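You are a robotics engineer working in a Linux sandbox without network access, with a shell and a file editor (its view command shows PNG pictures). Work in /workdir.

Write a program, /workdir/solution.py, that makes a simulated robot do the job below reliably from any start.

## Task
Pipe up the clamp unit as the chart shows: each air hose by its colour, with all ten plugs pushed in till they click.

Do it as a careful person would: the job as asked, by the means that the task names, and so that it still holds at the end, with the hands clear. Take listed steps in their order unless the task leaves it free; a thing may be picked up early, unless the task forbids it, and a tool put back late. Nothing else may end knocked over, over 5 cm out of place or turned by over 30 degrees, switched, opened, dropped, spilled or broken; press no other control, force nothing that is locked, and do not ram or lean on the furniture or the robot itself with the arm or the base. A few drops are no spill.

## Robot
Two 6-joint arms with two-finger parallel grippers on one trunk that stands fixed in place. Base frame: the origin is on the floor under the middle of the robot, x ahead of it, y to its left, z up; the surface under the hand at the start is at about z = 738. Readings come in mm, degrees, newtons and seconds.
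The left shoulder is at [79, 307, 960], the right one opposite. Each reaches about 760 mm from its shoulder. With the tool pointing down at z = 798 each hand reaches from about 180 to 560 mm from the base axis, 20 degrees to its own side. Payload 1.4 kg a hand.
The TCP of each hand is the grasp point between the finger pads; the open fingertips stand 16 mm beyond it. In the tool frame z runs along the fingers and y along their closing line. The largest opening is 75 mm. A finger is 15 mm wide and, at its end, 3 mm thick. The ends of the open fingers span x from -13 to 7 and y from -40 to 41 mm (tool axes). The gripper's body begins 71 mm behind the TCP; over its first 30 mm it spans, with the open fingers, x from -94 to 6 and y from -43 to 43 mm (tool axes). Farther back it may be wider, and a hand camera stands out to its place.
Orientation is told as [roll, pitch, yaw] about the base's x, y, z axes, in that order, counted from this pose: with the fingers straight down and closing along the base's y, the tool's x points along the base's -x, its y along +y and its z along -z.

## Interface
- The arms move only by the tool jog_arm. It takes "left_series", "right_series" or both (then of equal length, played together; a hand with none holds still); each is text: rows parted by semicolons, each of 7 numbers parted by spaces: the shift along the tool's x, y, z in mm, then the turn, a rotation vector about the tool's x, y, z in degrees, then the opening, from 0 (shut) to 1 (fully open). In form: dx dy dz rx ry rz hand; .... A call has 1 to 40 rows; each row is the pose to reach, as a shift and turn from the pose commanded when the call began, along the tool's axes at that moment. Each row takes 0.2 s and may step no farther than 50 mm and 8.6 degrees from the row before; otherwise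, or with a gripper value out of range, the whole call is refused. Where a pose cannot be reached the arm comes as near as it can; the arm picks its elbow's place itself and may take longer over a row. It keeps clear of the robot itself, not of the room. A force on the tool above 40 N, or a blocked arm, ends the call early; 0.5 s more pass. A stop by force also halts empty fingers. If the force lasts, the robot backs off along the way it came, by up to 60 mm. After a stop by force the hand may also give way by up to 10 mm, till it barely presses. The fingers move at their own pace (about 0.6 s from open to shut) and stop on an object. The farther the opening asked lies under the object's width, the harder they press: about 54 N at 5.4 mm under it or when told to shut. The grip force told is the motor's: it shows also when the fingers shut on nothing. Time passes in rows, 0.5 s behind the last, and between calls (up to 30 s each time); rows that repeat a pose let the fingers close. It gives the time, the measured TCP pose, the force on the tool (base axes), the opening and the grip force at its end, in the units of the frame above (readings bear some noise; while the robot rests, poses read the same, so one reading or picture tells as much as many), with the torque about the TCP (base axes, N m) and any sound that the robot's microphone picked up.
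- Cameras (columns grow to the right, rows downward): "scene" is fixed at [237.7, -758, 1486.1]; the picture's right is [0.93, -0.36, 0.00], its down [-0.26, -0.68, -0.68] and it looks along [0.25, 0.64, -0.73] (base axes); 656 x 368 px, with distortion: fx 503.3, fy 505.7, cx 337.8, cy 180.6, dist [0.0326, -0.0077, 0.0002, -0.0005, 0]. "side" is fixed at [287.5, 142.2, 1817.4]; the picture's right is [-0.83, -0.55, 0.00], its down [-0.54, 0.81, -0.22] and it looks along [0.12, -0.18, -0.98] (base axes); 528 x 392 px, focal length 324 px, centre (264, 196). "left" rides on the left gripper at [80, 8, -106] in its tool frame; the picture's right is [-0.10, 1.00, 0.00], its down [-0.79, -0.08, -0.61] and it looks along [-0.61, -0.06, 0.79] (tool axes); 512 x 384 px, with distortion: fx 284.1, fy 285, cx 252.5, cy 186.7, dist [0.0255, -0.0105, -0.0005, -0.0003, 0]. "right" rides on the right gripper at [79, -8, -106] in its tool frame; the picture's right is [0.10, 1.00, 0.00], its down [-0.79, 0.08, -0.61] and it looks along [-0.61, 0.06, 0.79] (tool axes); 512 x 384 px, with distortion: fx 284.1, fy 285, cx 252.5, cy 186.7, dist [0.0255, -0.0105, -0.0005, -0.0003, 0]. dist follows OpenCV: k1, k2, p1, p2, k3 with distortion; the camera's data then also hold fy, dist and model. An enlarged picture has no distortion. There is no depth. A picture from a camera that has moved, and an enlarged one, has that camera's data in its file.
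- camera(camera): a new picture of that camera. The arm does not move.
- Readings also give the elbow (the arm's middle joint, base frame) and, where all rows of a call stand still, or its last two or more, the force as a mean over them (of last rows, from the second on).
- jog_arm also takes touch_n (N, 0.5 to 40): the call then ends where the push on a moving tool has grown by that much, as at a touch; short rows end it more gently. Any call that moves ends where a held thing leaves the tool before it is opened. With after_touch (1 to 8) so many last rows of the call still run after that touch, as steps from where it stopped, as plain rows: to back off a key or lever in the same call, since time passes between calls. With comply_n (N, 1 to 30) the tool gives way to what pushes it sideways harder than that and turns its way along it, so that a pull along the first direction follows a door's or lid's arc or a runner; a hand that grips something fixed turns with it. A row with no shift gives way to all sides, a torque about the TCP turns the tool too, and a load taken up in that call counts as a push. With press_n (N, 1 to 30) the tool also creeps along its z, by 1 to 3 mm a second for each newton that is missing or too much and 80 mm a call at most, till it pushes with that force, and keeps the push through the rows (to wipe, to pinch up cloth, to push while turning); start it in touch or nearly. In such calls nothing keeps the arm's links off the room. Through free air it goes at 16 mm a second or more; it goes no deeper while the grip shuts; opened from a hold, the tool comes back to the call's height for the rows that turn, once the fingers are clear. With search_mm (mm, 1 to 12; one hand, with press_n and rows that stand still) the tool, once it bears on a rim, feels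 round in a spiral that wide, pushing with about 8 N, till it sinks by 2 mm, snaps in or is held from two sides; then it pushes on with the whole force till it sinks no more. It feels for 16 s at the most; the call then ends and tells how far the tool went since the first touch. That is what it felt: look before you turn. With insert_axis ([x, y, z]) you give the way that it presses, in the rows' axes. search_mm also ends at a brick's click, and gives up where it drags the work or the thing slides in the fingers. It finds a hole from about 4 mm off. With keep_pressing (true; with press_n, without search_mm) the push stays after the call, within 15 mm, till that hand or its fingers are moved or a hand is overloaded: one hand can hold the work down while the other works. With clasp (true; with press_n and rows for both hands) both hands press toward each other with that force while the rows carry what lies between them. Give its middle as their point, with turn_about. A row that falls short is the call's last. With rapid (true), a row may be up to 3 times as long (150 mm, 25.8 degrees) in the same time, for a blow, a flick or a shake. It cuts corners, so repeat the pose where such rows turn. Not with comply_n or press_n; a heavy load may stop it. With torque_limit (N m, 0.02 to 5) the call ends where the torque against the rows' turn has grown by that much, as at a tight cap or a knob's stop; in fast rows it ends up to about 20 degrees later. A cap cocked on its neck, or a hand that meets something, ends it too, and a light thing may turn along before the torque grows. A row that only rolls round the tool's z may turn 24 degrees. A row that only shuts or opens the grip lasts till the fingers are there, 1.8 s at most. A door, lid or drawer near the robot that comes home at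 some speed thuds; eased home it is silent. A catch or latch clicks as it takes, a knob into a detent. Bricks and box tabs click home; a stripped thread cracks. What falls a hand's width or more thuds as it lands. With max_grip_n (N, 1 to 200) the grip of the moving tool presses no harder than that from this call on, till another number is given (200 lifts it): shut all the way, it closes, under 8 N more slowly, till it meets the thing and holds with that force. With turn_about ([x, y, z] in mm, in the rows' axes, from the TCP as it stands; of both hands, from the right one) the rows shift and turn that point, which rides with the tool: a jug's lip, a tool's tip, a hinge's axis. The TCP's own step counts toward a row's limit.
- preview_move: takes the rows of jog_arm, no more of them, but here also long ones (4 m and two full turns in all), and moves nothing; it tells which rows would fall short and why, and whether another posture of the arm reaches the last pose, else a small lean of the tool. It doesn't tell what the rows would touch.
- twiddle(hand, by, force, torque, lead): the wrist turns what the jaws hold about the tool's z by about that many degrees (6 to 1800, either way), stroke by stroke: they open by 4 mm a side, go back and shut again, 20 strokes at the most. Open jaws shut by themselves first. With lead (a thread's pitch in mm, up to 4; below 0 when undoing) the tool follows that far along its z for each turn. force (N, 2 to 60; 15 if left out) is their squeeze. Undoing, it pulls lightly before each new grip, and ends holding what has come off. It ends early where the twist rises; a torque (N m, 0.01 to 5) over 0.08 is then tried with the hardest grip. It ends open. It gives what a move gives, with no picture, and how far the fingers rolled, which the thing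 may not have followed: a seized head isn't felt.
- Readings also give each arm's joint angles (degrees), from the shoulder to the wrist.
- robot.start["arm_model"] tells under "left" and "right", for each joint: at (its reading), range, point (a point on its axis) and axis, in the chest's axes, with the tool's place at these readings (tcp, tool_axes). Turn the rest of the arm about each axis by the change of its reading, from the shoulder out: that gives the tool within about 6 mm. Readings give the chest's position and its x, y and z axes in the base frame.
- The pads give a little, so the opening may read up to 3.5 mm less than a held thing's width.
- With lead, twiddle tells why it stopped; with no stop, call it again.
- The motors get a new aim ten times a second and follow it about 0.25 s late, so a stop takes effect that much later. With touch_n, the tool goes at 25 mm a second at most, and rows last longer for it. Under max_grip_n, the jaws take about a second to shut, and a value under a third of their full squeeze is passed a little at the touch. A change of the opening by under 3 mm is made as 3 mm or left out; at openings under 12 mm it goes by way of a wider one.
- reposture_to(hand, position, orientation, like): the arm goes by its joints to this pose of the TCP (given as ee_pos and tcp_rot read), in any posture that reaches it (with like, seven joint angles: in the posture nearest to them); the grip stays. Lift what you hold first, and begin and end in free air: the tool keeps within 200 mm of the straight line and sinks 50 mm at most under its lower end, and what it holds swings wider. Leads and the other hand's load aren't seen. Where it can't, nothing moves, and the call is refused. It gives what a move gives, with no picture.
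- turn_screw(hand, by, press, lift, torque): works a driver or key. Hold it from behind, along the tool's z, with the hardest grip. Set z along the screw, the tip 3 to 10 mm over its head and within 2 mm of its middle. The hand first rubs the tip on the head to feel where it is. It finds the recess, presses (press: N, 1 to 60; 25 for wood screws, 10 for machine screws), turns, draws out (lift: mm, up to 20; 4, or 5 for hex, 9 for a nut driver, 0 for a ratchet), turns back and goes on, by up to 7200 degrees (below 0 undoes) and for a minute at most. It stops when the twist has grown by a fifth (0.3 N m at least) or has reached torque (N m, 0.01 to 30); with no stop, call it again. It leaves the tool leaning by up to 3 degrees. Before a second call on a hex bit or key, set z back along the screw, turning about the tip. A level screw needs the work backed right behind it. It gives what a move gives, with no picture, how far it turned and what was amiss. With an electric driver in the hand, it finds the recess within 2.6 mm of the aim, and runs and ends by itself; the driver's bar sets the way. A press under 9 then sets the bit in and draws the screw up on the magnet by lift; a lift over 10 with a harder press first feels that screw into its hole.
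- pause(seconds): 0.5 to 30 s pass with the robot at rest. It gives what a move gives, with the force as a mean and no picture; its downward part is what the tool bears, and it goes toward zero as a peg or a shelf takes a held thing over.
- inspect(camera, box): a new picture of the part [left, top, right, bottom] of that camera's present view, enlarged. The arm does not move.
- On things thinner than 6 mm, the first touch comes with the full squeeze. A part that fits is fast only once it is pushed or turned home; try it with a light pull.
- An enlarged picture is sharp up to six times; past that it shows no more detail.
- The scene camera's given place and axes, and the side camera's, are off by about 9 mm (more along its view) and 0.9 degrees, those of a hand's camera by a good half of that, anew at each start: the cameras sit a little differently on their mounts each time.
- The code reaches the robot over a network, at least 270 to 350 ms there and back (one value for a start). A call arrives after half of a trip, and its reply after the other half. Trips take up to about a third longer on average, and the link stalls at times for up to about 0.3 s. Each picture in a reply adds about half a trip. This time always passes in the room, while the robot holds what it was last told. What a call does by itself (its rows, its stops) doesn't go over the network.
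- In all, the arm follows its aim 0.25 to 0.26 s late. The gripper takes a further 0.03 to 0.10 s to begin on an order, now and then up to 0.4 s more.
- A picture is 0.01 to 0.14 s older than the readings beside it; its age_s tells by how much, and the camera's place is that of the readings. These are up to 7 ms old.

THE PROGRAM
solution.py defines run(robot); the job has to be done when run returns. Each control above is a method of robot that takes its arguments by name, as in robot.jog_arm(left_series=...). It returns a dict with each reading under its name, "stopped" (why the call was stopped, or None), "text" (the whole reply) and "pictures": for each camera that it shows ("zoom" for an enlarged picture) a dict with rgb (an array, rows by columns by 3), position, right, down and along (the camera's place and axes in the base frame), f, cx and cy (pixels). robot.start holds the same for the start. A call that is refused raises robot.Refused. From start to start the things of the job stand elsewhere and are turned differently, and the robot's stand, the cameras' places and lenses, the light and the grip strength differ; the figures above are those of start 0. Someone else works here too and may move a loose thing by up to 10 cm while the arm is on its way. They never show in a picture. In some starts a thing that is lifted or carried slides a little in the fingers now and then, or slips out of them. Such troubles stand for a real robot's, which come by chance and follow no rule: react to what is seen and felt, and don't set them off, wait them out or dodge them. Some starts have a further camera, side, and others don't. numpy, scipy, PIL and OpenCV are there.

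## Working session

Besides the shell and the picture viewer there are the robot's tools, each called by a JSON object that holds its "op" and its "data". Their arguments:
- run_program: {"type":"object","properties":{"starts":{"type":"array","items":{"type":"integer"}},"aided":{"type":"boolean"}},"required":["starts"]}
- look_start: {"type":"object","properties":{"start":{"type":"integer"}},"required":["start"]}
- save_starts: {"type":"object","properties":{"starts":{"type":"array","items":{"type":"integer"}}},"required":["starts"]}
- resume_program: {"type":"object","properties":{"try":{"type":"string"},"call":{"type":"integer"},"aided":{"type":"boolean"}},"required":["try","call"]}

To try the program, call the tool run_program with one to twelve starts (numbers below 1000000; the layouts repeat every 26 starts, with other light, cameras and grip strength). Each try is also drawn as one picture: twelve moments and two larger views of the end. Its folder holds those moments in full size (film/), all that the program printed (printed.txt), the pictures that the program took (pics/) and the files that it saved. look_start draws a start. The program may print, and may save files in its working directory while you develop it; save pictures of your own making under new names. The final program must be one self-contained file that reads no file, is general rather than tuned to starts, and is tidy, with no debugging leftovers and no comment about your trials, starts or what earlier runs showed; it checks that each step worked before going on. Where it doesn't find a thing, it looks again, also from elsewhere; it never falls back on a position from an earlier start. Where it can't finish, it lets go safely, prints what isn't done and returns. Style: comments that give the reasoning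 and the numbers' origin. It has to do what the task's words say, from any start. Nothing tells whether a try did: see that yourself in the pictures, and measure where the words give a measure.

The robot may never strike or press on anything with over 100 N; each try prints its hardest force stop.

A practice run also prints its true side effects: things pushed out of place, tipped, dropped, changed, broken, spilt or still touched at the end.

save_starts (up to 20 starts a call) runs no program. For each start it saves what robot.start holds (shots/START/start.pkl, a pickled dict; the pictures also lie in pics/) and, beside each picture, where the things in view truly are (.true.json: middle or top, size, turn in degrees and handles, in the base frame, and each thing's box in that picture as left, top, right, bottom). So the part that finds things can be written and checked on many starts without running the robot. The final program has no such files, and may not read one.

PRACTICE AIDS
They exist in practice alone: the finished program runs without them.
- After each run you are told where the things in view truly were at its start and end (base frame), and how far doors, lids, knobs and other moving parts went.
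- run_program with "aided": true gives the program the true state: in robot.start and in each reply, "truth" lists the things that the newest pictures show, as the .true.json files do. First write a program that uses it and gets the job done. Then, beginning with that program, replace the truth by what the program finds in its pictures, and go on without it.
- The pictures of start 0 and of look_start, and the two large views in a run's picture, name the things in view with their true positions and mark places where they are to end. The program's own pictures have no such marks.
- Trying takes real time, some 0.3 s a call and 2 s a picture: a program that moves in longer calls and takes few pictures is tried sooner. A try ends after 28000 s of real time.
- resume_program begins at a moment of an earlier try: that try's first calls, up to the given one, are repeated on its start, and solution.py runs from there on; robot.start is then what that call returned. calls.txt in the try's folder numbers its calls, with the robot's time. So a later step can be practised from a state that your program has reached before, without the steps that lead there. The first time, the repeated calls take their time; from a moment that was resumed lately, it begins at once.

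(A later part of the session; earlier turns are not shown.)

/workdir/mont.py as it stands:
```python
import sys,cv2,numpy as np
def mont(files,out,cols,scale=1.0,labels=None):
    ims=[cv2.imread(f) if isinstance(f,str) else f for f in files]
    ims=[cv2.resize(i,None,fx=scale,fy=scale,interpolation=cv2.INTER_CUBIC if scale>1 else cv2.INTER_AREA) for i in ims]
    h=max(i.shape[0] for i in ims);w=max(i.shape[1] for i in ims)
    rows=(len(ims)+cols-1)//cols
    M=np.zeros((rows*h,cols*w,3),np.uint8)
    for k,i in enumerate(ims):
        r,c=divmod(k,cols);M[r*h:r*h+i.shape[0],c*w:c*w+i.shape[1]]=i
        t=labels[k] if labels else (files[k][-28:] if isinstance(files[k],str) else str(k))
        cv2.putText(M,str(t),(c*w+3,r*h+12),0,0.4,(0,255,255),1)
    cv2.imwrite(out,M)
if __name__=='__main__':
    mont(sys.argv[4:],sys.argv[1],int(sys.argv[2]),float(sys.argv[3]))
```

```bash
cd /workdir && ls -la . src dev && cat build.py
```

```text
.:
total 52
drwxr-xr-x  9 agent agent 4096 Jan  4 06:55 .
drwxr-xr-x 22 root  root  4096 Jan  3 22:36 ..
-rw-r--r--  1 agent agent  140 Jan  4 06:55 build.py
drwxr-xr-x  3 agent agent 4096 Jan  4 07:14 dev
-rw-r--r--  1 agent agent  782 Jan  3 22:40 mont.py
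drwxr-xr-x  2 agent agent 4096 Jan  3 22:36 pics
drwxr-xr-x 25 agent agent 4096 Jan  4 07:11 runs
drwxr-xr-x 48 agent agent 4096 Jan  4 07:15 shots
-rw-r--r--  1 agent agent 1167 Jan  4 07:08 solution.py
drwxr-xr-x  2 agent agent 4096 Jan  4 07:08 src
drwxr-xr-x  3 agent agent 4096 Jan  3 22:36 start0
drwxr-xr-x  2 agent agent 4096 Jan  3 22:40 v

dev:
total 5940
drwxr-xr-x 3 agent agent    4096 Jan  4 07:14 .
drwxr-xr-x 9 agent agent    4096 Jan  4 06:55 ..
-rw-r--r-- 1 agent agent 4037433 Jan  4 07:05 V.pkl
drwxr-xr-x 2 agent agent    4096 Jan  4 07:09 __pycache__
-rw-r--r-- 1 agent agent    1038 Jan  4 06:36 armfit.py
-rw-r--r-- 1 agent agent    1735 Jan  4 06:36 armfit2.py
-rw-r--r-- 1 agent agent    1800 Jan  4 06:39 armfit3.py
-rw-r--r-- 1 agent agent    3437 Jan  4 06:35 ba0.py
-rw-r--r-- 1 agent agent 1080896 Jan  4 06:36 ba1.pkl
-rw-r--r-- 1 agent agent    5375 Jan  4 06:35 ba1.py
-rw-r--r-- 1 agent agent  668827 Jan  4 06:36 ba2.pkl
-rw-r--r-- 1 agent agent    4952 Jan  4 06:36 ba2.py
-rw-r--r-- 1 agent agent   16790 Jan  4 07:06 boards.pkl
-rw-r--r-- 1 agent agent  130532 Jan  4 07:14 cal.pkl
-rw-r--r-- 1 agent agent   36381 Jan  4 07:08 core.py
-rw-r--r-- 1 agent agent     400 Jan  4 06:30 dog.py
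-rw-r--r-- 1 agent agent    1490 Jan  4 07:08 harness.py
-rw-r--r-- 1 agent agent    2391 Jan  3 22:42 kin.py
-rw-r--r-- 1 agent agent    5244 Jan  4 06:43 rig.py
-rw-r--r-- 1 agent agent     305 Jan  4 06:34 show.py
-rw-r--r-- 1 agent agent     990 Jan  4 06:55 t_board.py
-rw-r--r-- 1 agent agent    1382 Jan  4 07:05 t_boards.py
-rw-r--r-- 1 agent agent     982 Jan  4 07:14 t_cal.py
-rw-r--r-- 1 agent agent     850 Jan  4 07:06 t_room.py
-rw-r--r-- 1 agent agent    1478 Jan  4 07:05 t_self.py
-rw-r--r-- 1 agent agent     949 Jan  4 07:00 t_self2.py
-rw-r--r-- 1 agent agent    1069 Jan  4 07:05 t_top.py
-rw-r--r-- 1 agent agent    1192 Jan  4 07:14 util.py

src:
total 52
drwxr-xr-x 2 agent agent 4096 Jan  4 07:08 .
drwxr-xr-x 9 agent agent 4096 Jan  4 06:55 ..
-rw-r--r-- 1 agent agent 3256 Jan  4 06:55 a_head.py
-rw-r--r-- 1 agent agent 3524 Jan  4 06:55 b_kin.py
-rw-r--r-- 1 agent agent 7289 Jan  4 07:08 c_view.py
-rw-r--r-- 1 agent agent 9695 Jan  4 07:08 e_arm.py
-rw-r--r-- 1 agent agent 9288 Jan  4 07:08 f_world.py
-rw-r--r-- 1 agent agent 3331 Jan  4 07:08 h_job.py
import glob
open('/workdir/dev/core.py','w').write(''.join(open(f).read() for f in sorted(glob.glob('/workdir/src/?_*.py'))).rstrip()+'\n')
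```

```bash
cd /workdir && cat src/a_head.py src/b_kin.py src/c_view.py
```

```text
"""Pipe up the clamp unit: five air hoses, ten push-in plugs.

Each arm first calibrates its joints and its hand camera against the labels and
port holes of the unit. All further work is done in the unit's own frame. A plug
is taken from the side, so that the hand camera sees its nipple in profile; it is
measured in the fingers, set into its port by eye and pushed until it snaps in.

Lengths are in mm, angles in degrees and forces in N, unless a comment says otherwise.
"""
import itertools

import cv2
import numpy as np
from scipy.optimize import least_squares
from scipy.spatial.transform import Rotation

# ---------------------------------------------------------------------------
# The unit. Its frame has the origin on the table under port P, x away from the
# robot, y to the left and z up. The sizes were measured by photogrammetry.
# ---------------------------------------------------------------------------
PORTS = {"1": (0, 92), "2": (0, 46), "P": (0, 0), "3": (0, -46), "4": (0, -92),
         "CLAMP A": (75, 235), "CLAMP B": (75, 135), "OUT": (87, 35),
         "FEED A": (75, -135), "FEED B": (75, -235)}
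PORT_TOP, BLOCK_TOP, PLATE_TOP = 38.3, 25.1, 4.1
KNOB = (82, -36, 35.6)

# What the chart says, the port of the back row first.
CHART = {"black": ("OUT", "P"), "red": ("CLAMP B", "2"), "blue": ("CLAMP A", "1"),
         "yellow": ("FEED A", "3"), "green": ("FEED B", "4")}

# White labels: centre, then half the size along x and y.
LABELS = ([((-27, y, BLOCK_TOP), (8.5, 8)) for y in (92, 46, 0, -46, -92)]
          + [((52.5, y, BLOCK_TOP), (8.5, 8)) for y in (235, 135, -135, -235)]
          + [((64.5, 35, BLOCK_TOP), (8.5, 15))]
          + [((17, y, PLATE_TOP), (10, 35)) for y in (195, -195)])
HOLE_RADIUS = 4.3

UP = np.array([0.0, 0.0, 1.0])


def port_top(name):
    return np.array([*PORTS[name], PORT_TOP])


# ---------------------------------------------------------------------------
# Small geometry. Everything takes stacks of vectors or matrices as well.
# ---------------------------------------------------------------------------
def norm(v):
    return np.linalg.norm(v, axis=-1)


def unit(v):
    v = np.asarray(v, float)
    return v / np.maximum(norm(v), 1e-9)[..., None]


def apply(R, v):
    return np.einsum("...ij,...j->...i", R, v)


def turn(vector):
    """Rotation matrix of a rotation vector in degrees."""
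    vector = np.asarray(vector, float)
    flat = Rotation.from_rotvec(vector.reshape(-1, 3), degrees=True).as_matrix()
    return flat.reshape(vector.shape + (3,))


def turn_vector(R):
    return Rotation.from_matrix(R).as_rotvec(degrees=True)


def about(axis, angle):
    """Rotation matrix about the coordinate axis 0, 1 or 2; the angle is in radians."""
    c, s = np.cos(angle), np.sin(angle)
    i, j = (axis + 1) % 3, (axis + 2) % 3
    R = np.zeros(np.shape(angle) + (3, 3))
    R[..., axis, axis] = 1
    R[..., i, i], R[..., i, j], R[..., j, i], R[..., j, j] = c, -s, s, c
    return R


def angle_between(a, b):
    return np.degrees(np.arccos(np.clip(np.sum(unit(a) * unit(b), -1), -1, 1)))


def grid(*axes):
    """All combinations of the given values, one flat array for each axis."""
    return [a.ravel().astype(float) for a in np.meshgrid(*axes, indexing="ij")]


# ---------------------------------------------------------------------------
# Kinematics in the base frame. The lengths and ranges are those of arm_model.
# ---------------------------------------------------------------------------
BASE_AXIS = np.array([60.0, -300.0, 960.2])        # right arm; the left one is its mirror image
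SHOULDER, UPPER_ARM, FOREARM, WRIST = 20.0, 264.0, np.array([-60.0, 0, 245.0]), 74.2
HAND = np.array([44.0, 0, 166.1])
JOINT_LOW = np.array([-148, -88, 2, -88, 2, -118.0])
JOINT_HIGH = np.array([173, 118, 175, 88, 178, 118.0])
TOOL_DOWN = np.diag([-1.0, 1.0, -1.0])              # the tool's axes at roll = pitch = yaw = 0


def forward(sign, q):
    """TCP, tool axes, and a point on and the direction of each joint's axis.

    sign is 1 for the right arm and -1 for the left one."""
    a = np.moveaxis(np.radians(q), -1, 0)
    R1 = about(2, sign * a[0])
    R2, R3, R4 = (R1 @ about(1, angle) for angle in np.cumsum(a[1:4], 0))
    R5 = R4 @ about(0, sign * (a[4] - np.pi / 2))
    R6 = R5 @ about(2, sign * a[5])
    base = np.broadcast_to(BASE_AXIS * [1, sign, 1], R1.shape[:-1])
    shoulder = base + SHOULDER * R1[..., 0]
    elbow = shoulder + UPPER_ARM * R2[..., 2]
    wrist = elbow + R3 @ FOREARM
    knuckle = wrist + WRIST * R4[..., 2]
    points = np.stack([base, shoulder, elbow, wrist, knuckle, knuckle], -2)
    axes = np.stack([sign * R1[..., 2], R1[..., 1], R1[..., 1], R1[..., 1],
                     sign * R5[..., 0], sign * R6[..., 2]], -2)
    return knuckle + R6 @ HAND, R6, points, axes


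def inverse(sign, p, R):
    """Joint angles with the elbow up; not a number where the pose is out of reach."""
    w = p - R @ HAND - BASE_AXIS * [1, sign, 1]
    azimuth = np.arctan2(w[..., 1], w[..., 0])
    M = about(2, -azimuth) @ R
    pitch = np.arctan2(M[..., 0, 2], M[..., 2, 2]) % (2 * np.pi)
    swing = -np.arcsin(np.clip(M[..., 1, 2], -1, 1))
    N = about(0, -swing) @ about(1, -pitch) @ M
    roll = np.arctan2(N[..., 1, 0], N[..., 0, 0])
    out = np.hypot(w[..., 0], w[..., 1]) - SHOULDER - WRIST * np.sin(pitch)
    high = w[..., 2] - WRIST * np.cos(pitch)
    fore, crook = norm(FOREARM), np.arctan2(-FOREARM[0], FOREARM[2])
    cosine = (out ** 2 + high ** 2 - UPPER_ARM ** 2 - fore ** 2) / (2 * UPPER_ARM * fore)
    bend = np.arccos(np.where(abs(cosine) <= 1, cosine, np.nan))
    lift = np.arctan2(out, high) - np.arctan2(fore * np.sin(bend), UPPER_ARM + fore * np.cos(bend))
    return np.degrees(np.stack([sign * azimuth, lift, bend + crook, pitch - lift - bend - crook,
                                sign * swing + np.pi / 2, sign * roll], -1))


def levers(sign, q, point):
    """How a point of the tool moves with each joint, in mm per radian (6 x 3)."""
    p, R, points, axes = forward(sign, q)
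    return np.cross(axes, (p + R @ point)[..., None, :] - points)


def gravity_torque(sign, q):
    """Torque of the arm's own weight at each joint in N m, from rough link masses in kg."""
    _, R, points, axes = forward(sign, q)
    shoulder, elbow, wrist, knuckle = (points[..., i, :] for i in range(1, 5))
    links = [(1.5, (shoulder + elbow) / 2), (1.0, (elbow + wrist) / 2), (0.5, knuckle),
             (0.4, knuckle + 35 * R[..., 2]), (0.7, knuckle + R @ np.array([12.0, 0, 95]))]
    torque = np.zeros(np.shape(q))
    for link, (mass, centre) in enumerate(links, 2):
        moment = np.cross(centre[..., None, :] - points, -9.81e-3 * mass * UP)
        torque[..., :link] += np.sum(moment * axes, -1)[..., :link]
    return torque


# ---------------------------------------------------------------------------
# Pictures, and finding the unit in them.
# ---------------------------------------------------------------------------
PICTURE_SIZE = np.array([512, 384])                 # of a hand camera, undistorted
PICTURE_CENTRE, FOCAL_LENGTH = np.array([252.0, 186.5]), 287.7


class View:
    """An undistorted picture with its camera: place p and axes R (right, down, along)."""

    def __init__(self, rgb, f, centre, p, R):
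        self.rgb, self.f, self.centre, self.p, self.R = rgb, f, np.asarray(centre, float), p, R

    def moved(self, p, R):
        return View(self.rgb, self.f, self.centre, p, R)

    def project(self, points):
        local = (points - self.p) @ self.R
        return self.centre + self.f * local[..., :2] / np.maximum(local[..., 2:], 1.0)

    def ray(self, pixel):
        offset = (np.asarray(pixel, float) - self.centre) / self.f
        return unit(offset @ self.R[:, :2].T + self.R[:, 2])

    def shows(self, pixel, margin=0):
        size = np.array(self.rgb.shape[1::-1]) - 1
        return np.all((pixel >= margin) & (pixel <= size - margin), -1)

    def top_view(self, image, centre, half, step):
        """The image as seen from straight above on the level plane through centre."""
        xs, ys = (np.arange(-round(h / step), round(h / step) + 1) * step for h in half)
        points = np.stack(np.broadcast_arrays(xs[:, None], ys, 0.0), -1) + centre
        pixels = self.project(points)
        return lookup(image, pixels), points, self.shows(pixels)


def lookup(image, pixels):
    """Bilinear samples of an image at an array of pixel places of any shape."""
    flat = pixels.reshape(-1, 2).astype(np.float32)
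    padded = np.resize(flat, (len(flat) // 256 + 1, 256, 2))    # remap wants a small 2D map
    values = cv2.remap(image, padded, None, cv2.INTER_LINEAR, borderMode=cv2.BORDER_REPLICATE)
    return values.reshape(-1, *image.shape[2:])[:len(flat)].reshape(pixels.shape[:-1] + image.shape[2:])


def blur(image, sigma):
    return cv2.GaussianBlur(image.astype(np.float32), (0, 0), sigma)


def disc(radius):
    size = 2 * max(1, int(round(radius))) + 1
    return cv2.getStructuringElement(cv2.MORPH_ELLIPSE, (size, size))


def find_marks(view, reach):
    """Labels and port holes within reach mm of where the view expects them: points, pixels."""
    step = 0.5
    grey = view.rgb.min(2).astype(np.float32)
    marks = [(np.array(c, float), np.array(h, float), False) for c, h in LABELS]
    marks += [(port_top(name), np.full(2, HOLE_RADIUS), True) for name in PORTS]
    points, pixels = [], []
    for centre, half, is_hole in marks:
        sight = view.p - centre
        if unit(sight)[2] < 0.4 or not view.shows(view.project(centre + np.outer([1, -1], [*half, 0])), 6).all():
            continue
        border = np.round(half) + (2 if is_hole else 3)
        x, y = np.meshgrid(*(np.arange(-b, b + step, step) for b in border), indexing="ij")
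        patch = view.top_view(grey, centre, border + reach, step)[0]
        if is_hole:
            pattern = np.clip((np.hypot(x, y) - HOLE_RADIUS) / step + 0.5, 0, 1)
        else:                                       # wipe out the writing, leaving a white box
            pattern = np.clip(np.minimum(half[0] - abs(x), half[1] - abs(y)) / step + 0.5, 0, 1)
            patch = cv2.morphologyEx(patch, cv2.MORPH_CLOSE, disc(2 / step))
        pattern = blur(pattern, max(0.6, 0.6 * norm(sight) / view.f / step))
        match = cv2.matchTemplate(patch, pattern, cv2.TM_CCOEFF_NORMED)
        i, j = np.unravel_index(match.argmax(), match.shape)
        if match[i, j] < 0.75 or min(i, j) == 0 or max(i, j) == len(match) - 1:
            continue
        shift = np.array([i + vertex(*match[i - 1:i + 2, j]), j + vertex(*match[i, j - 1:j + 2])]) * step - reach
        points.append(centre)
        pixels.append(view.project(centre + [*shift, 0]))
    return np.reshape(points, (-1, 3)), np.reshape(pixels, (-1, 2))


def vertex(before, peak, after):
    """Offset of the top of a parabola through three neighbouring samples."""
    return 0.5 * (after - before) / np.maximum(2 * peak - before - after, 1e-9)


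def resect(view, points, pixels):
    """Move the camera so that the points fall on the pixels. Gives the view and each miss in mm.

    The camera's height and tilt are known to some 15 mm and 4 degrees even before calibration."""
    scale = norm(points - view.p)[:, None] / view.f

    def posed(x):
        return view.moved(view.p + x[:3], turn(x[3:]) @ view.R)

    def residual(x):
        return np.r_[((posed(x).project(points) - pixels) * scale).ravel(), x / [60, 60, 30, 8, 8, 20]]

    fit = least_squares(residual, np.zeros(6), loss="soft_l1", max_nfev=30)
    return posed(fit.x), norm(fit.fun[:-6].reshape(-1, 2))


def find_unit(view, table):
    """The same view posed in the unit's frame, or None. It comes posed in the base frame.

    Dark signs on white are picked out in a top view. Each pair of them is tried as a pair
    of the unit's labels, and the best guesses are checked on label edges and port holes."""
    step = 1.5
    grey = view.rgb.min(2).astype(np.float32)
    top, places, seen = view.top_view(grey, np.array([450, 0, table + BLOCK_TOP]), (380, 750), step)
    wiped = cv2.morphologyEx(top, cv2.MORPH_CLOSE, disc(4.5 / step))
    white = blur(wiped, 3 / step)
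    signs = (blur(wiped - top, 3 / step) + 0.5 * (white - blur(wiped, 10 / step))) * white * seen
    peaks = np.argwhere((signs == cv2.dilate(signs, disc(12 / step))) & (signs > 0))
    peaks = peaks[np.argsort(-signs[tuple(peaks.T)])[:90]]
    if len(peaks) < 4:
        return None
    spots = places[tuple(peaks.T)]
    found = spots[:, 0] + 1j * spots[:, 1]           # complex numbers make turning a product
    labels = np.array([centre for centre, _ in LABELS[:10]])
    model = labels[:, 0] + 1j * labels[:, 1]
    guesses = []
    for a, b in ((0, 2), (1, 3), (2, 4), (0, 4), (0, 6), (4, 7), (5, 6), (7, 8), (6, 7)):
        factor = (found[None] - found[:, None]) / (model[b] - model[a])
        i, j = np.nonzero((abs(abs(factor) - 1) < 0.2) & (abs(np.angle(factor)) < 1.0))
        guesses.append(found[i, None] + factor[i, j, None] * (model - model[a]))
    guesses = np.concatenate(guesses)
    gaps = abs(guesses[:, :, None] - found)
    best, best_count = None, 7                       # eight marks do not line up by chance
    for k in np.argsort(-np.exp(-(gaps.min(2) / 8) ** 2).sum(1))[:12]:
        hit = gaps[k].min(1) < 12
        factor = (guesses[k, 0] - guesses[k, 4]) / (model[0] - model[4])
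        origin = guesses[k, 2] - factor * model[2]
        back = about(2, -np.angle(factor))
        posed = view.moved(back @ (view.p - [origin.real, origin.imag, table]), back @ view.R)
        posed, miss = resect(posed, labels[hit], view.project(spots[gaps[k].argmin(1)[hit]]))
        for reach in (8, 4):
            points, pixels = find_marks(posed, reach)
            if len(points) < 5:
                break
            posed, miss = resect(posed, points, pixels)
        else:
            if np.sum(miss < 1.2) > best_count:
                best, best_count = posed, np.sum(miss < 1.2)
        if best_count >= 16:
            break
    return best
```

```bash
cd /workdir && cat src/e_arm.py src/f_world.py
```

```text
# ---------------------------------------------------------------------------
# An arm: its calibration and its motion.
# ---------------------------------------------------------------------------
class Trouble(Exception):
    """A step did not work out; the caller looks again and tries another way."""


class Calibration:
    """Ties an arm's joint readings and its camera to the unit's frame."""

    # What is fitted, each with its expected spread: the unit's place and turn, the joints'
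    # zeros, the camera's shift and turn on its mount, the joints' give per N m, their play.
    SPREAD = np.r_[300, 300, 15, 0.3, 0.3, 30, [2.5] * 6, [5] * 3, [0.4] * 3,
                   0.01, 0.05, 0.05, 0.5, 0.5, 0.5, 0.01, 0.01, 0.01, 0.25, 0.25, 0.25]
    MIDDLE = np.array([350.0, 0, 738])              # of the table in front of the robot

    def __init__(self, sign, camera_place, camera_axes):
        self.sign, self.nominal = sign, (camera_place, camera_axes)
        self.sightings = []
        self.use(np.zeros(len(self.SPREAD)))

    def use(self, x):
        self.x = x
        self.origin, self.axes = self.MIDDLE + x[:3], turn(x[3:6])
        self.camera_place = self.nominal[0] + x[12:15]
        self.camera_axes = turn(x[15:18]) @ self.nominal[1]

    def joint_error(self, q):
        torque = gravity_torque(self.sign, q)
        return self.x[6:12] + self.x[18:24] * torque + self.x[24:30] * np.tanh(torque / 0.2)

    def to_unit(self, points):
        return (points - self.origin) @ self.axes

    def tool(self, q):
        p, R, _, _ = forward(self.sign, q + self.joint_error(q))
        return self.to_unit(p), self.axes.T @ R

    def camera(self, q):
        p, R = self.tool(q)
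        return p + R @ self.camera_place, R @ self.camera_axes

    def joints(self, p, R):
        """The readings at which the tool truly has this pose."""
        q = inverse(self.sign, p @ self.axes.T + self.origin, self.axes @ R)
        return q - self.joint_error(q - self.x[6:12])

    def add(self, q, view, points):
        """Take in a view that was posed on these points of the unit, and fit anew."""
        middle = points.mean(0)
        sight = unit(points - view.p)
        across = np.eye(3) - sight[:, :, None] * sight[:, None]
        swing = np.cross(np.eye(3), np.radians(points - middle)[:, None]).transpose(0, 2, 1)
        slopes = np.concatenate([across, across @ swing], 2).reshape(-1, 6)
        # A mark is found to 0.15 mm; the play of the joints adds 0.4 mm and 0.1 degrees.
        spread = 0.15 ** 2 * np.linalg.inv(slopes.T @ slopes + 1e-6 * np.eye(6))
        spread += np.diag([0.4] * 3 + [0.1] * 3) ** 2
        weight = np.linalg.inv(np.linalg.cholesky(spread))
        self.sightings.append((q, middle, (middle - view.p) @ view.R, view.R, weight))
        qs, middles, local, seen_axes, weights = map(np.array, zip(*self.sightings))

        def residual(x):
            self.use(x)
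            p, R = self.camera(qs)
            miss = np.c_[p + apply(R, local) - middles, turn_vector(R @ seen_axes.transpose(0, 2, 1))]
            return np.r_[apply(weights, miss).ravel(), x / self.SPREAD]

        fit = least_squares(residual, self.x, x_scale=self.SPREAD, loss="soft_l1", f_scale=3, max_nfev=25)
        self.use(fit.x)


# A joint's torque per degree that it lags its command, in N m, and half its friction band.
STIFFNESS = np.radians([80, 80, 80, 10, 10, 10])
FRICTION = np.array([0.5, 1.3, 1.1, 1.1, 0.9, 0.9])
FULL_OPENING = 75.0
GRIP_POINT = np.array([-3.0, 0, 11.5])              # where a plug's axis passes between the pads


class Arm:
    """Drives one arm by joint angles and keeps track of the pose last commanded."""

    def __init__(self, robot, side, sounds):
        self.robot, self.side, self.sounds = robot, side, sounds
        self.sign = 1 if side == "right" else -1
        self.read(robot.start)
        picture = robot.start["pictures"].get(side) or robot.camera(camera=side)["pictures"][side]
        p, R = forward(self.sign, self.q)[:2]
        axes = np.column_stack([picture["right"], picture["down"], picture["along"]])
        self.model = Calibration(self.sign, (np.array(picture["position"]) - p) @ R, turn(turn_vector(R.T @ axes)))
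        self.opening = min(self.width, FULL_OPENING)
        self.sag = np.array([0, 0.25, 0.35, 0, 0, 0])       # first guess; settle() learns it
        self.resync()

    def read(self, reply):
        axes = Rotation.from_euler("xyz", reply[self.side + "_tcp_rot"], degrees=True).as_matrix() @ TOOL_DOWN
        told = np.delete(np.array(reply[self.side + "_joint angles"], float), 2)    # the third is a dummy
        solved = inverse(self.sign, np.array(reply[self.side + "_ee_pos"], float), axes)
        self.q = solved if np.all(abs(solved - told) < 1) else told
        self.width = reply[self.side + "_grip_width"]
        self.force = np.array(reply[self.side + "_wrist_force"], float)
        self.heard = str(reply.get("heard") or "")
        if self.heard:
            self.sounds.append(self.heard)

    def resync(self):
        """Rows count from the commanded pose, which is never told: so command the present one."""
        self.command = self.q.copy()
        p, R = forward(self.sign, self.command)[:2]
        angles = Rotation.from_matrix(R @ TOOL_DOWN).as_euler("xyz", degrees=True)
        try:
            self.read(self.robot.reposture_to(hand=self.side, position=p.tolist(), orientation=angles.tolist(),
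                                              like=np.insert(self.command, 2, 0).tolist()))
        except self.robot.Refused:
            pass                                    # then the measured pose is the best guess

    def pose(self):
        return self.model.tool(self.q)

    def play(self, commands, rapid=False):
        """Send one row for each set of joint angles. False if the robot cut them short."""
        for first in range(0, len(commands), 40):
            part = np.array(commands[first:first + 40])
            p0, R0 = forward(self.sign, self.command)[:2]
            p, R = forward(self.sign, part)[:2]
            rows = np.c_[(p - p0) @ R0, turn_vector(R0.T @ R), np.full(len(part), self.opening / FULL_OPENING)]
            series = "; ".join(" ".join("%.3f" % value for value in row) for row in rows)
            reply = self.robot.jog_arm(**{self.side + "_series": series}, rapid=rapid)
            self.read(reply)
            self.command = part[-1]
            if reply["stopped"] or "out of reach" in reply["text"]:
                self.resync()
                return False
        return True

    def spaced(self, waypoints, pace=1.0):
        """Rows through the waypoints, each within the 50 mm and 8.6 degrees that a row may take."""
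        rows, last = [], self.command
        for q in waypoints:
            p, R = forward(self.sign, np.linspace(last, q, 11))[:2]
            steps = max(norm(np.diff(p, axis=0)).max() / 45,
                        norm(turn_vector(R[1:] @ R[:-1].transpose(0, 2, 1))).max() / 8)
            rows += list(np.linspace(last, q, int(10 * steps / pace) + 2)[1:])
            last = q
        return rows

    def move(self, waypoints, pace=1.0):
        """Go through joint waypoints. The command leads each joint by its friction."""
        commands, last = [], self.q
        for q in waypoints:
            lead = 0.8 * FRICTION * np.clip((q - last) / 0.3, -1, 1) - self.sag
            commands += [last + 0.05 * (q - last) + lead, q + lead]
            last = q
        rows = self.spaced(commands, pace)
        return self.play(rows + rows[-1:])

    def tremor(self, q):
        """One friction band for each joint, signed so that together they hardly move the fingers."""
        choices = FRICTION * np.array(list(itertools.product((1, -1), repeat=6)))
        return choices[norm(choices @ levers(self.sign, q, GRIP_POINT)).argmin()]

    def settle(self, q, strength=1.8, swings=8, share=0.5, free=True):
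        """Come to rest within about a millimetre of q, getting there in the given share of the time.

        Friction stops a joint up to a degree from its command. A fading tremor keeps the joints
        sliding to and fro about the aim, so that they end in the middle of their friction bands."""
        rows = np.arange(2 * swings)
        way = np.minimum(1, (rows + 1) / (share * len(rows)))[:, None]
        size = np.repeat(np.linspace(strength, 0.6, swings) * (-1) ** np.arange(swings), 2)[:, None]
        commands = self.q + way * (q - self.q) + size * self.tremor(q) - self.sag
        done = self.play([*commands, q - self.sag], rapid=True)
        if done and free:
            self.sag += 0.7 * np.clip(self.q - q, -0.6, 0.6)
        return done

    def grip(self, opening):
        self.opening = opening
        return self.play([self.command] * 2)

    def photo(self, target=None, span=None):
        """A picture of the hand camera, enlarged to show span mm round the target if one is given."""
        p, R = self.model.camera(self.q)
        box = np.array([0, 0, *PICTURE_SIZE], float)
        if target is not None:
            whole = View(None, FOCAL_LENGTH, PICTURE_CENTRE, p, R)
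            depth = max((target - p) @ R[:, 2], 50)
            size = PICTURE_SIZE * np.clip(span * FOCAL_LENGTH / depth / PICTURE_SIZE[1], 1 / 6, 1)
            corner = np.clip(whole.project(target) - size / 2, 0, PICTURE_SIZE - size)
            box = np.r_[corner, corner + size]
        picture = self.robot.inspect(camera=self.side, box=[int(round(b)) for b in box])["pictures"]["zoom"]
        return View(np.ascontiguousarray(picture["rgb"]), picture["f"],
                    [picture["cx"] - 0.5, picture["cy"] - 0.5], p, R)


# ---------------------------------------------------------------------------
# What stands in the way, and paths round it.
# ---------------------------------------------------------------------------
# Boxes in the unit's frame, as lowest and highest corner.
FIXTURES = np.array([
    [[-95, -405, -300], [700, 1500, 0]],            # the tables
    [[-50, -295, 0], [118, 295, PLATE_TOP]],
    [[-40, -146, 0], [20, 146, BLOCK_TOP]],         # manifold and its coils
    [[54, -58, 0], [108, 58, BLOCK_TOP]],           # regulator
    [[42, 118, 0], [95, 280, BLOCK_TOP]],           # clamp cylinder
    [[42, -280, 0], [95, -118, BLOCK_TOP]],         # feed cylinder
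    [[-900, -1200, -300], [700, -590, 110]],        # the lathe to the right: bed
    [[300, -1200, -300], [900, -490, 420]],         # and headstock
    [[55, 475, 0], [300, 900, 55]],                 # parts on the table to the left
    [[300, 560, 0], [700, 1100, 300]],              # and their chart
], float)
CHART_FOOT, CHART_NORMAL, CHART_HALF_WIDTH, CHART_HEIGHT = 345.0, unit([-0.83, 0, 0.56]), 225.0, 265.0
DECK = np.array([[-300, -427, 795], [150, 427, 855]], float)     # the robot's own, in the base frame
DECK_GAP = 12.0                                     # the robot refuses to come nearer to itself


def hand_balls(opening):
    """Balls (x, y, z, radius) that fill the hand, in the tool frame; from pictures of it."""
    balls = [(-44, 0, -115, 30), (-74, 0, -104, 17), (-82, 0, -80, 12), (-6, 0, -80, 12),
             (15, 0, -120, 8), (45, 0, -120, 8)]
    for side in (-1, 1):
        balls += [(x, side * (opening / 2 + y), z, r) for x, y, z, r in (
            (-5, 1, 11, 4), (-3, 2, -6, 7), (-20, 2, -9, 7), (-4, 6, -32, 10), (-42, 6, -36, 10))]
        balls += [(x, side * 31, z, 12) for x, z in ((-6, -62), (-44, -62), (-82, -68), (-6, -82), (-82, -82))]
    return np.array(balls, float)


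def box_distance(points, boxes):
    outside = np.maximum(boxes[..., 0, :] - points, points - boxes[..., 1, :])
    return norm(np.maximum(outside, 0)) + np.minimum(outside.max(-1), 0)


def ball_distance(points, balls):
    """From each point to the nearest of the balls."""
    if len(balls) == 0:
        return np.full(points.shape[:-1], 1e3)
    flat, centres = points.reshape(-1, 3).astype(np.float32), balls[:, :3].astype(np.float32)
    squares = (flat ** 2).sum(1)[:, None] - 2 * flat @ centres.T + (centres ** 2).sum(1)
    return (np.sqrt(np.maximum(squares, 0)) - balls[:, 3].astype(np.float32)).min(1).reshape(points.shape[:-1])


def as_balls(points, radius):
    points = np.reshape(points, (-1, 3))
    return np.c_[points, np.full(len(points), radius)]


def arm_balls(arm, q, opening):
    """Centres (base frame) and radii of balls that fill the arm from the elbow on."""
    p, R, points, axes = forward(arm.sign, q)
    elbow, wrist, knuckle = (points[..., i, :] for i in (2, 3, 4))
    camera = arm.model.camera_place - 13 * arm.model.camera_axes[:, 2]
    hand = np.vstack([hand_balls(opening), [*camera, 17]])
    links = [(knuckle, 36), (knuckle - 58 * arm.sign * axes[..., 4, :], 40), (wrist, 48), (elbow, 55)]
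    links += [(wrist + k * (elbow - wrist), 45) for k in (0.25, 0.5, 0.75)]
    centres = np.concatenate([p[..., None, :] + hand[:, :3] @ np.swapaxes(R, -1, -2),
                              np.stack([centre for centre, _ in links], -2)], -2)
    return centres, np.r_[hand[:, 3], [radius for _, radius in links]]


def self_clearance(arm, q, opening=30.0):
    """How far a commanded posture is from those that the robot refuses, in mm; 3 mm count as a degree."""
    centres, radii = arm_balls(arm, q, opening)
    post = np.hypot(centres[..., 0] - BASE_AXIS[0], abs(centres[..., 1]) + BASE_AXIS[1]) - 52
    post = np.maximum(post, centres[..., 2] - 1010)
    body = (np.minimum(box_distance(centres, DECK), post) - radii).min(-1) - DECK_GAP
    return np.minimum(body, 3 * np.minimum(q - JOINT_LOW, JOINT_HIGH - q).min(-1))


def fixture_distance(points):
    chart = np.maximum((points - [CHART_FOOT, 0, 0]) @ CHART_NORMAL,
                       np.maximum(abs(points[..., 1]) - CHART_HALF_WIDTH, points[..., 2] - CHART_HEIGHT))
    boxes = box_distance(points.astype(np.float32)[..., None, :], FIXTURES.astype(np.float32)).min(-1)
    return np.minimum(boxes, chart)


class Obstacles:
    """The surroundings of one arm. Hard things must be kept clear of; soft ones (hoses) should be."""

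    def __init__(self, arm, other, hard=(), soft=()):
        self.arm = arm
        centres, radii = arm_balls(other, other.q, FULL_OPENING)
        upper_arm = np.linspace(*forward(other.sign, other.q)[2][1:3], 4)
        self.hard = np.vstack([as_balls([port_top(name) - 9 * UP for name in PORTS], 11),
                               as_balls(KNOB - 14 * UP, 18),
                               np.c_[arm.model.to_unit(centres), radii + 30][radii > 8],
                               as_balls(arm.model.to_unit(np.vstack([upper_arm, centres[radii < 5]])), 60), *hard])
        self.soft = np.vstack([np.zeros((0, 4)), *soft])

    def gaps(self, q, opening, load=None):
        """For each posture: the gap to hard things, and how deep hoses are pushed into.

        load holds further balls in the tool frame."""
        model = self.arm.model
        centres, radii = arm_balls(self.arm, q + model.joint_error(q), opening)
        centres = model.to_unit(centres)
        if load is not None:
            p, R = model.tool(q)
            centres = np.concatenate([centres, p[..., None, :] + load[:, :3] @ np.swapaxes(R, -1, -2)], -2)
            radii = np.r_[radii, load[:, 3]]
        hard = np.minimum(fixture_distance(centres), ball_distance(centres, self.hard)) - radii
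        soft = ball_distance(centres, self.soft) - radii
        return hard.min(-1), soft.min(-1)

    def path(self, start, goal, opening, load=None, extra_cost=None):
        """Joint waypoints from start to goal, the straight way bent at two places as needed."""
        arm, rng = self.arm, np.random.default_rng(0)
        ends = np.array([start, goal])
        end_hard, end_soft = self.gaps(ends, opening, load)
        end_self = self_clearance(arm, ends, opening)
        p, R = arm.model.tool(np.linspace(start, goal, 4))
        blend = np.stack([np.interp(np.linspace(0, 3, 25), range(4), row) for row in np.eye(4)], 1)

        def judge(bends):
            corners = np.concatenate([np.broadcast_to(start, (len(bends), 1, 6)), bends,
                                      np.broadcast_to(goal, (len(bends), 1, 6))], 1)
            q = blend @ corners
            hard, soft = self.gaps(q, opening, load)
            own = self_clearance(arm, q, opening)
            places, axes = arm.model.tool(q)
            steps = norm(np.diff(places, axis=1)) + 1.5 * abs(np.diff(q, axis=1)).max(-1)
            # Friction takes the hand up to 20 mm off its path, so that much room is wanted.
            crowding = (np.maximum(0, 28 - hard) ** 2 / 25 + np.maximum(0, 22 - soft) ** 2 / 60
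                        + np.maximum(0, 18 - own) ** 2 / 20)
            if extra_cost is not None:
                crowding = crowding + extra_cost(places, axes)
            cost = (steps * (1 + (crowding[:, 1:] + crowding[:, :-1]) / 2)).sum(1)
            breach = (np.maximum(0, min(8, end_hard.min() - 1) - hard.min(1))
                      + np.maximum(0, min(4, end_self.min() - 1) - own.min(1)))
            return cost + 1e4 * (breach > 0) + 1e3 * breach, breach, cost / steps.sum(1).clip(1)

        straight = np.linspace(start, goal, 4)[1:3]
        _, breach, excess = judge(straight[None])
        if breach[0] == 0 and excess[0] < 1.2:
            return [goal]
        seeds = [straight] + [arm.model.joints(p[pair] + lift * UP, R[pair])
                              for lift in (0, 40, 90, 150) for pair in ([1, 2], [0, 3], [0, 2], [1, 3])]
        bends = np.array([seed for seed in seeds if np.isfinite(seed).all()])
        for scatter in (14, 10, 7, 5, 3):
            best = bends[np.argsort(judge(bends)[0])[:5]]
            noise = rng.normal(size=(9, *best.shape)) * 0.6 + rng.normal(size=(9, len(best), 1, 6)) * 0.8
            bends = np.concatenate([best, *(best + scatter * noise * [0.6, 0.7, 0.9, 1.3, 1.3, 1.3])])
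        cost, breach, _ = judge(bends)
        if breach[cost.argmin()] > 0:
            raise Trouble("no free way for the %s arm" % arm.side)
        return [*bends[cost.argmin()], goal]


def in_range(q, margin):
    return np.all((q > JOINT_LOW + margin) & (q < JOINT_HIGH - margin), -1)


def viewpoints(obstacles, target, distance):
    """Free postures with the target in the part of the picture above the fingers, and their sight lines."""
    model = obstacles.arm.model
    roll, pitch, yaw = grid(range(-45, 46, 15), range(-60, 46, 15), range(-160, 161, 20))
    R = Rotation.from_euler("xyz", np.c_[roll, pitch, yaw], degrees=True).as_matrix() @ TOOL_DOWN
    sight = R @ model.camera_axes @ unit([0, -0.35, 1])
    q = model.joints(target - distance * sight - R @ model.camera_place, R)
    keep = in_range(q, 5) & (sight[:, 2] < -0.3)
    q, sight = q[keep], sight[keep]
    hard, soft = obstacles.gaps(q, 10.0)
    keep = (hard > 30) & (soft > 15) & (self_clearance(obstacles.arm, q) > 14)
    return q[keep], sight[keep]
```

```bash
cd /workdir && cat src/h_job.py dev/harness.py dev/util.py solution.py
```

```text
# ---------------------------------------------------------------------------
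# The job.
# ---------------------------------------------------------------------------
PARKED = np.array([-12.0, -25, 112, 65, 90, 0])     # folded up over the arm's own corner of the deck


class Job:
    def __init__(self, robot):
        self.robot, self.sounds = robot, []
        self.arms = [Arm(robot, side, self.sounds) for side in ("left", "right")]

    def other(self, arm):
        return self.arms[arm is self.arms[0]]

    def obstacles(self, arm):
        return Obstacles(arm, self.other(arm))

    def go(self, arm, q):
        if not arm.move(self.obstacles(arm).path(arm.q, q, max(arm.opening, arm.width))):
            raise Trouble("the %s arm was stopped on its way" % arm.side)

    def park(self, arm):
        if abs(arm.q - PARKED).max() > 5:
            self.go(arm, PARKED)

    def sight_unit(self, arm, reach):
        """Add a view of the unit to the arm's calibration."""
        view = arm.photo()
        for reach in (reach, 3):
            points, pixels = find_marks(view, reach)
            if len(points) < 7:
                return False
            view, miss = resect(view, points, pixels)
        good = miss < 0.6
        if good.sum() < 7:
            return False
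        arm.model.add(arm.q, resect(view, points[good], pixels[good])[0], points[good])
        return True

    def search_unit(self, arm):
        """Look over the table from high up until the unit is seen."""
        for x, y, pitch, yaw in ((320, 190, 12, 20), (400, 150, 0, 15), (280, 120, 25, 35), (330, 300, 15, 0),
                                 (420, 280, -10, 0), (330, 60, 10, 45), (270, 330, 25, -20)):
            R = turn([0, 0, arm.sign * yaw]) @ turn([0, pitch, 0]) @ TOOL_DOWN
            for z in (1000, 970, 940):              # as high as the wrist's range allows
                q = inverse(arm.sign, np.array([x, -arm.sign * y, z]), R)
                if in_range(q, 3):
                    break
            else:
                continue
            self.go(arm, q)
            view = arm.photo()
            view = find_unit(view.moved(view.p + Calibration.MIDDLE, view.R), Calibration.MIDDLE[2])
            if view is not None:
                arm.model.add(arm.q, view, find_marks(view, 3)[0])
                return True
        return False

    def calibrate(self, arm):
        """View the unit from postures as unlike as can be, which tells the joints' errors apart."""
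        if not self.search_unit(arm):
            return
        obstacles = self.obstacles(arm)
        options = [viewpoints(obstacles, np.array([30, y, BLOCK_TOP]), distance)
                   for y in (-110, 0, 110) for distance in (230, 290)]
        options = np.vstack([q[sight[:, 2] < -0.72] for q, sight in options])
        options = options[obstacles.gaps(options, 10.0)[0] > 50]
        chosen = [arm.q]
        for _ in range(min(10, len(options))):
            apart = norm((options[:, None] - chosen) * [1.5, 1.5, 1.5, 1, 1, 0.6]).min(1)
            chosen.append(options[apart.argmax()])
        del chosen[0]
        while chosen:
            q = chosen.pop(int(np.argmin(abs(np.array(chosen) - arm.q).max(1))))
            self.go(arm, q)
            self.sight_unit(arm, 20 if len(arm.model.sightings) < 5 else 8)


"""Wraps the robot: logs calls, pictures and truth for offline work."""
import pickle,time,traceback,sys,numpy as np
import core
from dog import dog
np.set_printoptions(precision=1,suppress=True,linewidth=200)
PH=[];STATE={'t':0,'n':0,'truth':None,'tag':''}
class Wrap:
    def __init__(s,r):s.r=r;s.start=r.start;s.Refused=r.Refused
    def __getattr__(s,n):
        f=getattr(s.r,n)
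        def g(**k):
            STATE['n']+=1
            try:o=f(**k)
            except s.r.Refused as e:print('  !REFUSED',n,str(e)[:200]);raise
            STATE['t']=o.get('time_s',STATE['t'])
            if o.get('pictures'):STATE['truth']=o.get('truth')
            x={a:b for a,b in o.items() if (a in('stopped','heard') or 'out of reach' in a) and b}
            if x:print('  !call %d t=%.0f %s'%(STATE['n'],STATE['t'],n),str(x)[:260])
            return o
        return g
_photo=core.Arm.photo
def photo(arm,*a,**k):
    v=_photo(arm,*a,**k);v.index=len(PH)
    PH.append(dict(view=v,side=arm.side,q=arm.q.copy(),tool=arm.pose(),x=arm.model.x.copy(),truth=STATE['truth'],width=arm.width,call=STATE['n'],t=STATE['t'],tag=STATE['tag'] or sys._getframe(1).f_code.co_name));return v
core.Arm.photo=photo
def guard(robot,f,sec):
    dog(sec);t0=time.process_time();t1=time.time();keep={}
    try:f(Wrap(robot),keep)
    except BaseException:traceback.print_exc(file=sys.stdout)
    pickle.dump((PH,keep),open('log.pkl','wb'))
    print('cpu %.0f real %.0f'%(time.process_time()-t0,time.time()-t1))
from core import *
import pickle,sys,json,glob,time
sys.path.insert(0,'/workdir')
from mont import mont
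np.set_printoptions(precision=1,suppress=True,linewidth=200)
def asview(c):
    K=np.array([[c['f'],0,c['cx']-.5],[0,c.get('fy',c['f']),c['cy']-.5],[0,0,1]]);K2=K.copy();K2[1,1]=c['f']
    rgb=cv2.undistort(c['rgb'],K,np.array(c['dist'],float),None,K2) if 'dist' in c else c['rgb']
    return View(rgb,c['f'],K[:2,2],np.array(c['position'],float),np.c_[c['right'],c['down'],c['along']])
def bgr(v):return v.rgb[:,:,::-1].copy()
def line(im,v,a,b,col=(0,255,255),s=1):
    P=np.linspace(a,b,20);P=P[((P-v.p)@v.R[:,2])>30]
    if len(P)>1:cv2.polylines(im,[np.round(((v.project(P)+.5)*s-.5)*8).astype(np.int32)],False,col,1,cv2.LINE_AA,3)
def box(im,v,lo,hi,col=(0,255,255),s=1):
    C=np.array(list(itertools.product(*zip(lo,hi))),float)
    for a,b in itertools.combinations(C,2):
        if (a!=b).sum()==1:line(im,v,a,b,col,s)
def load(run):return pickle.load(open(glob.glob(f'/workdir/runs/{run}/log.pkl')[0],'rb'))
def runs(pat):return [p.split('/')[-1] for p in sorted(glob.glob('/workdir/runs/'+pat))]
def reposed(ph,keep):return ph['view'].moved(*keep[ph['side']].camera(ph['q']))
import sys;sys.path.insert(0,'/workdir/dev')
from harness import *
from core import *
def main(robot,keep):
    job=Job(robot)
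    for a in job.arms:a.opening=0;job.park(a)
    for a in job.arms:
        job.calibrate(a);keep[a.side]=a.model;print(a.side,len(a.model.sightings),a.model.x[:18],np.round(a.model.x[18:],2).tolist(),STATE['t'])
        ob=job.obstacles(a)
        q,s=viewpoints(ob,np.array([190,-a.sign*90,0.]),360);k=(angle_between(s,-UP)+.3*abs(q[:,5]-q[:,0])+.3*abs(q[:,4]-90)).argmin()
        job.go(a,q[k]);STATE['tag']='survey';v=a.photo()
        B=pickle.load(open('/workdir/dev/boards.pkl','rb'));import os;H=B[int(os.getcwd().split('start')[-1])%26][1]
        P=[(c,p) for c in H for p in H[c]]
        for c,p in P:
            if v.shows(v.project(p),10):STATE['tag']='far '+c;a.photo(p,90);PH[-1]['guess']=p
        for c,p in P:
            if p[1]*a.sign>0:continue
            q,s=viewpoints(ob,p,210)
            if len(q):
                job.go(a,q[(angle_between(s,-UP)+.3*abs(q-a.q).max(1)).argmin()]);STATE['tag']='near '+c;a.photo(p,80);PH[-1]['guess']=p
        STATE['tag']='';job.park(a)
def run(robot):guard(robot,main,900)
```

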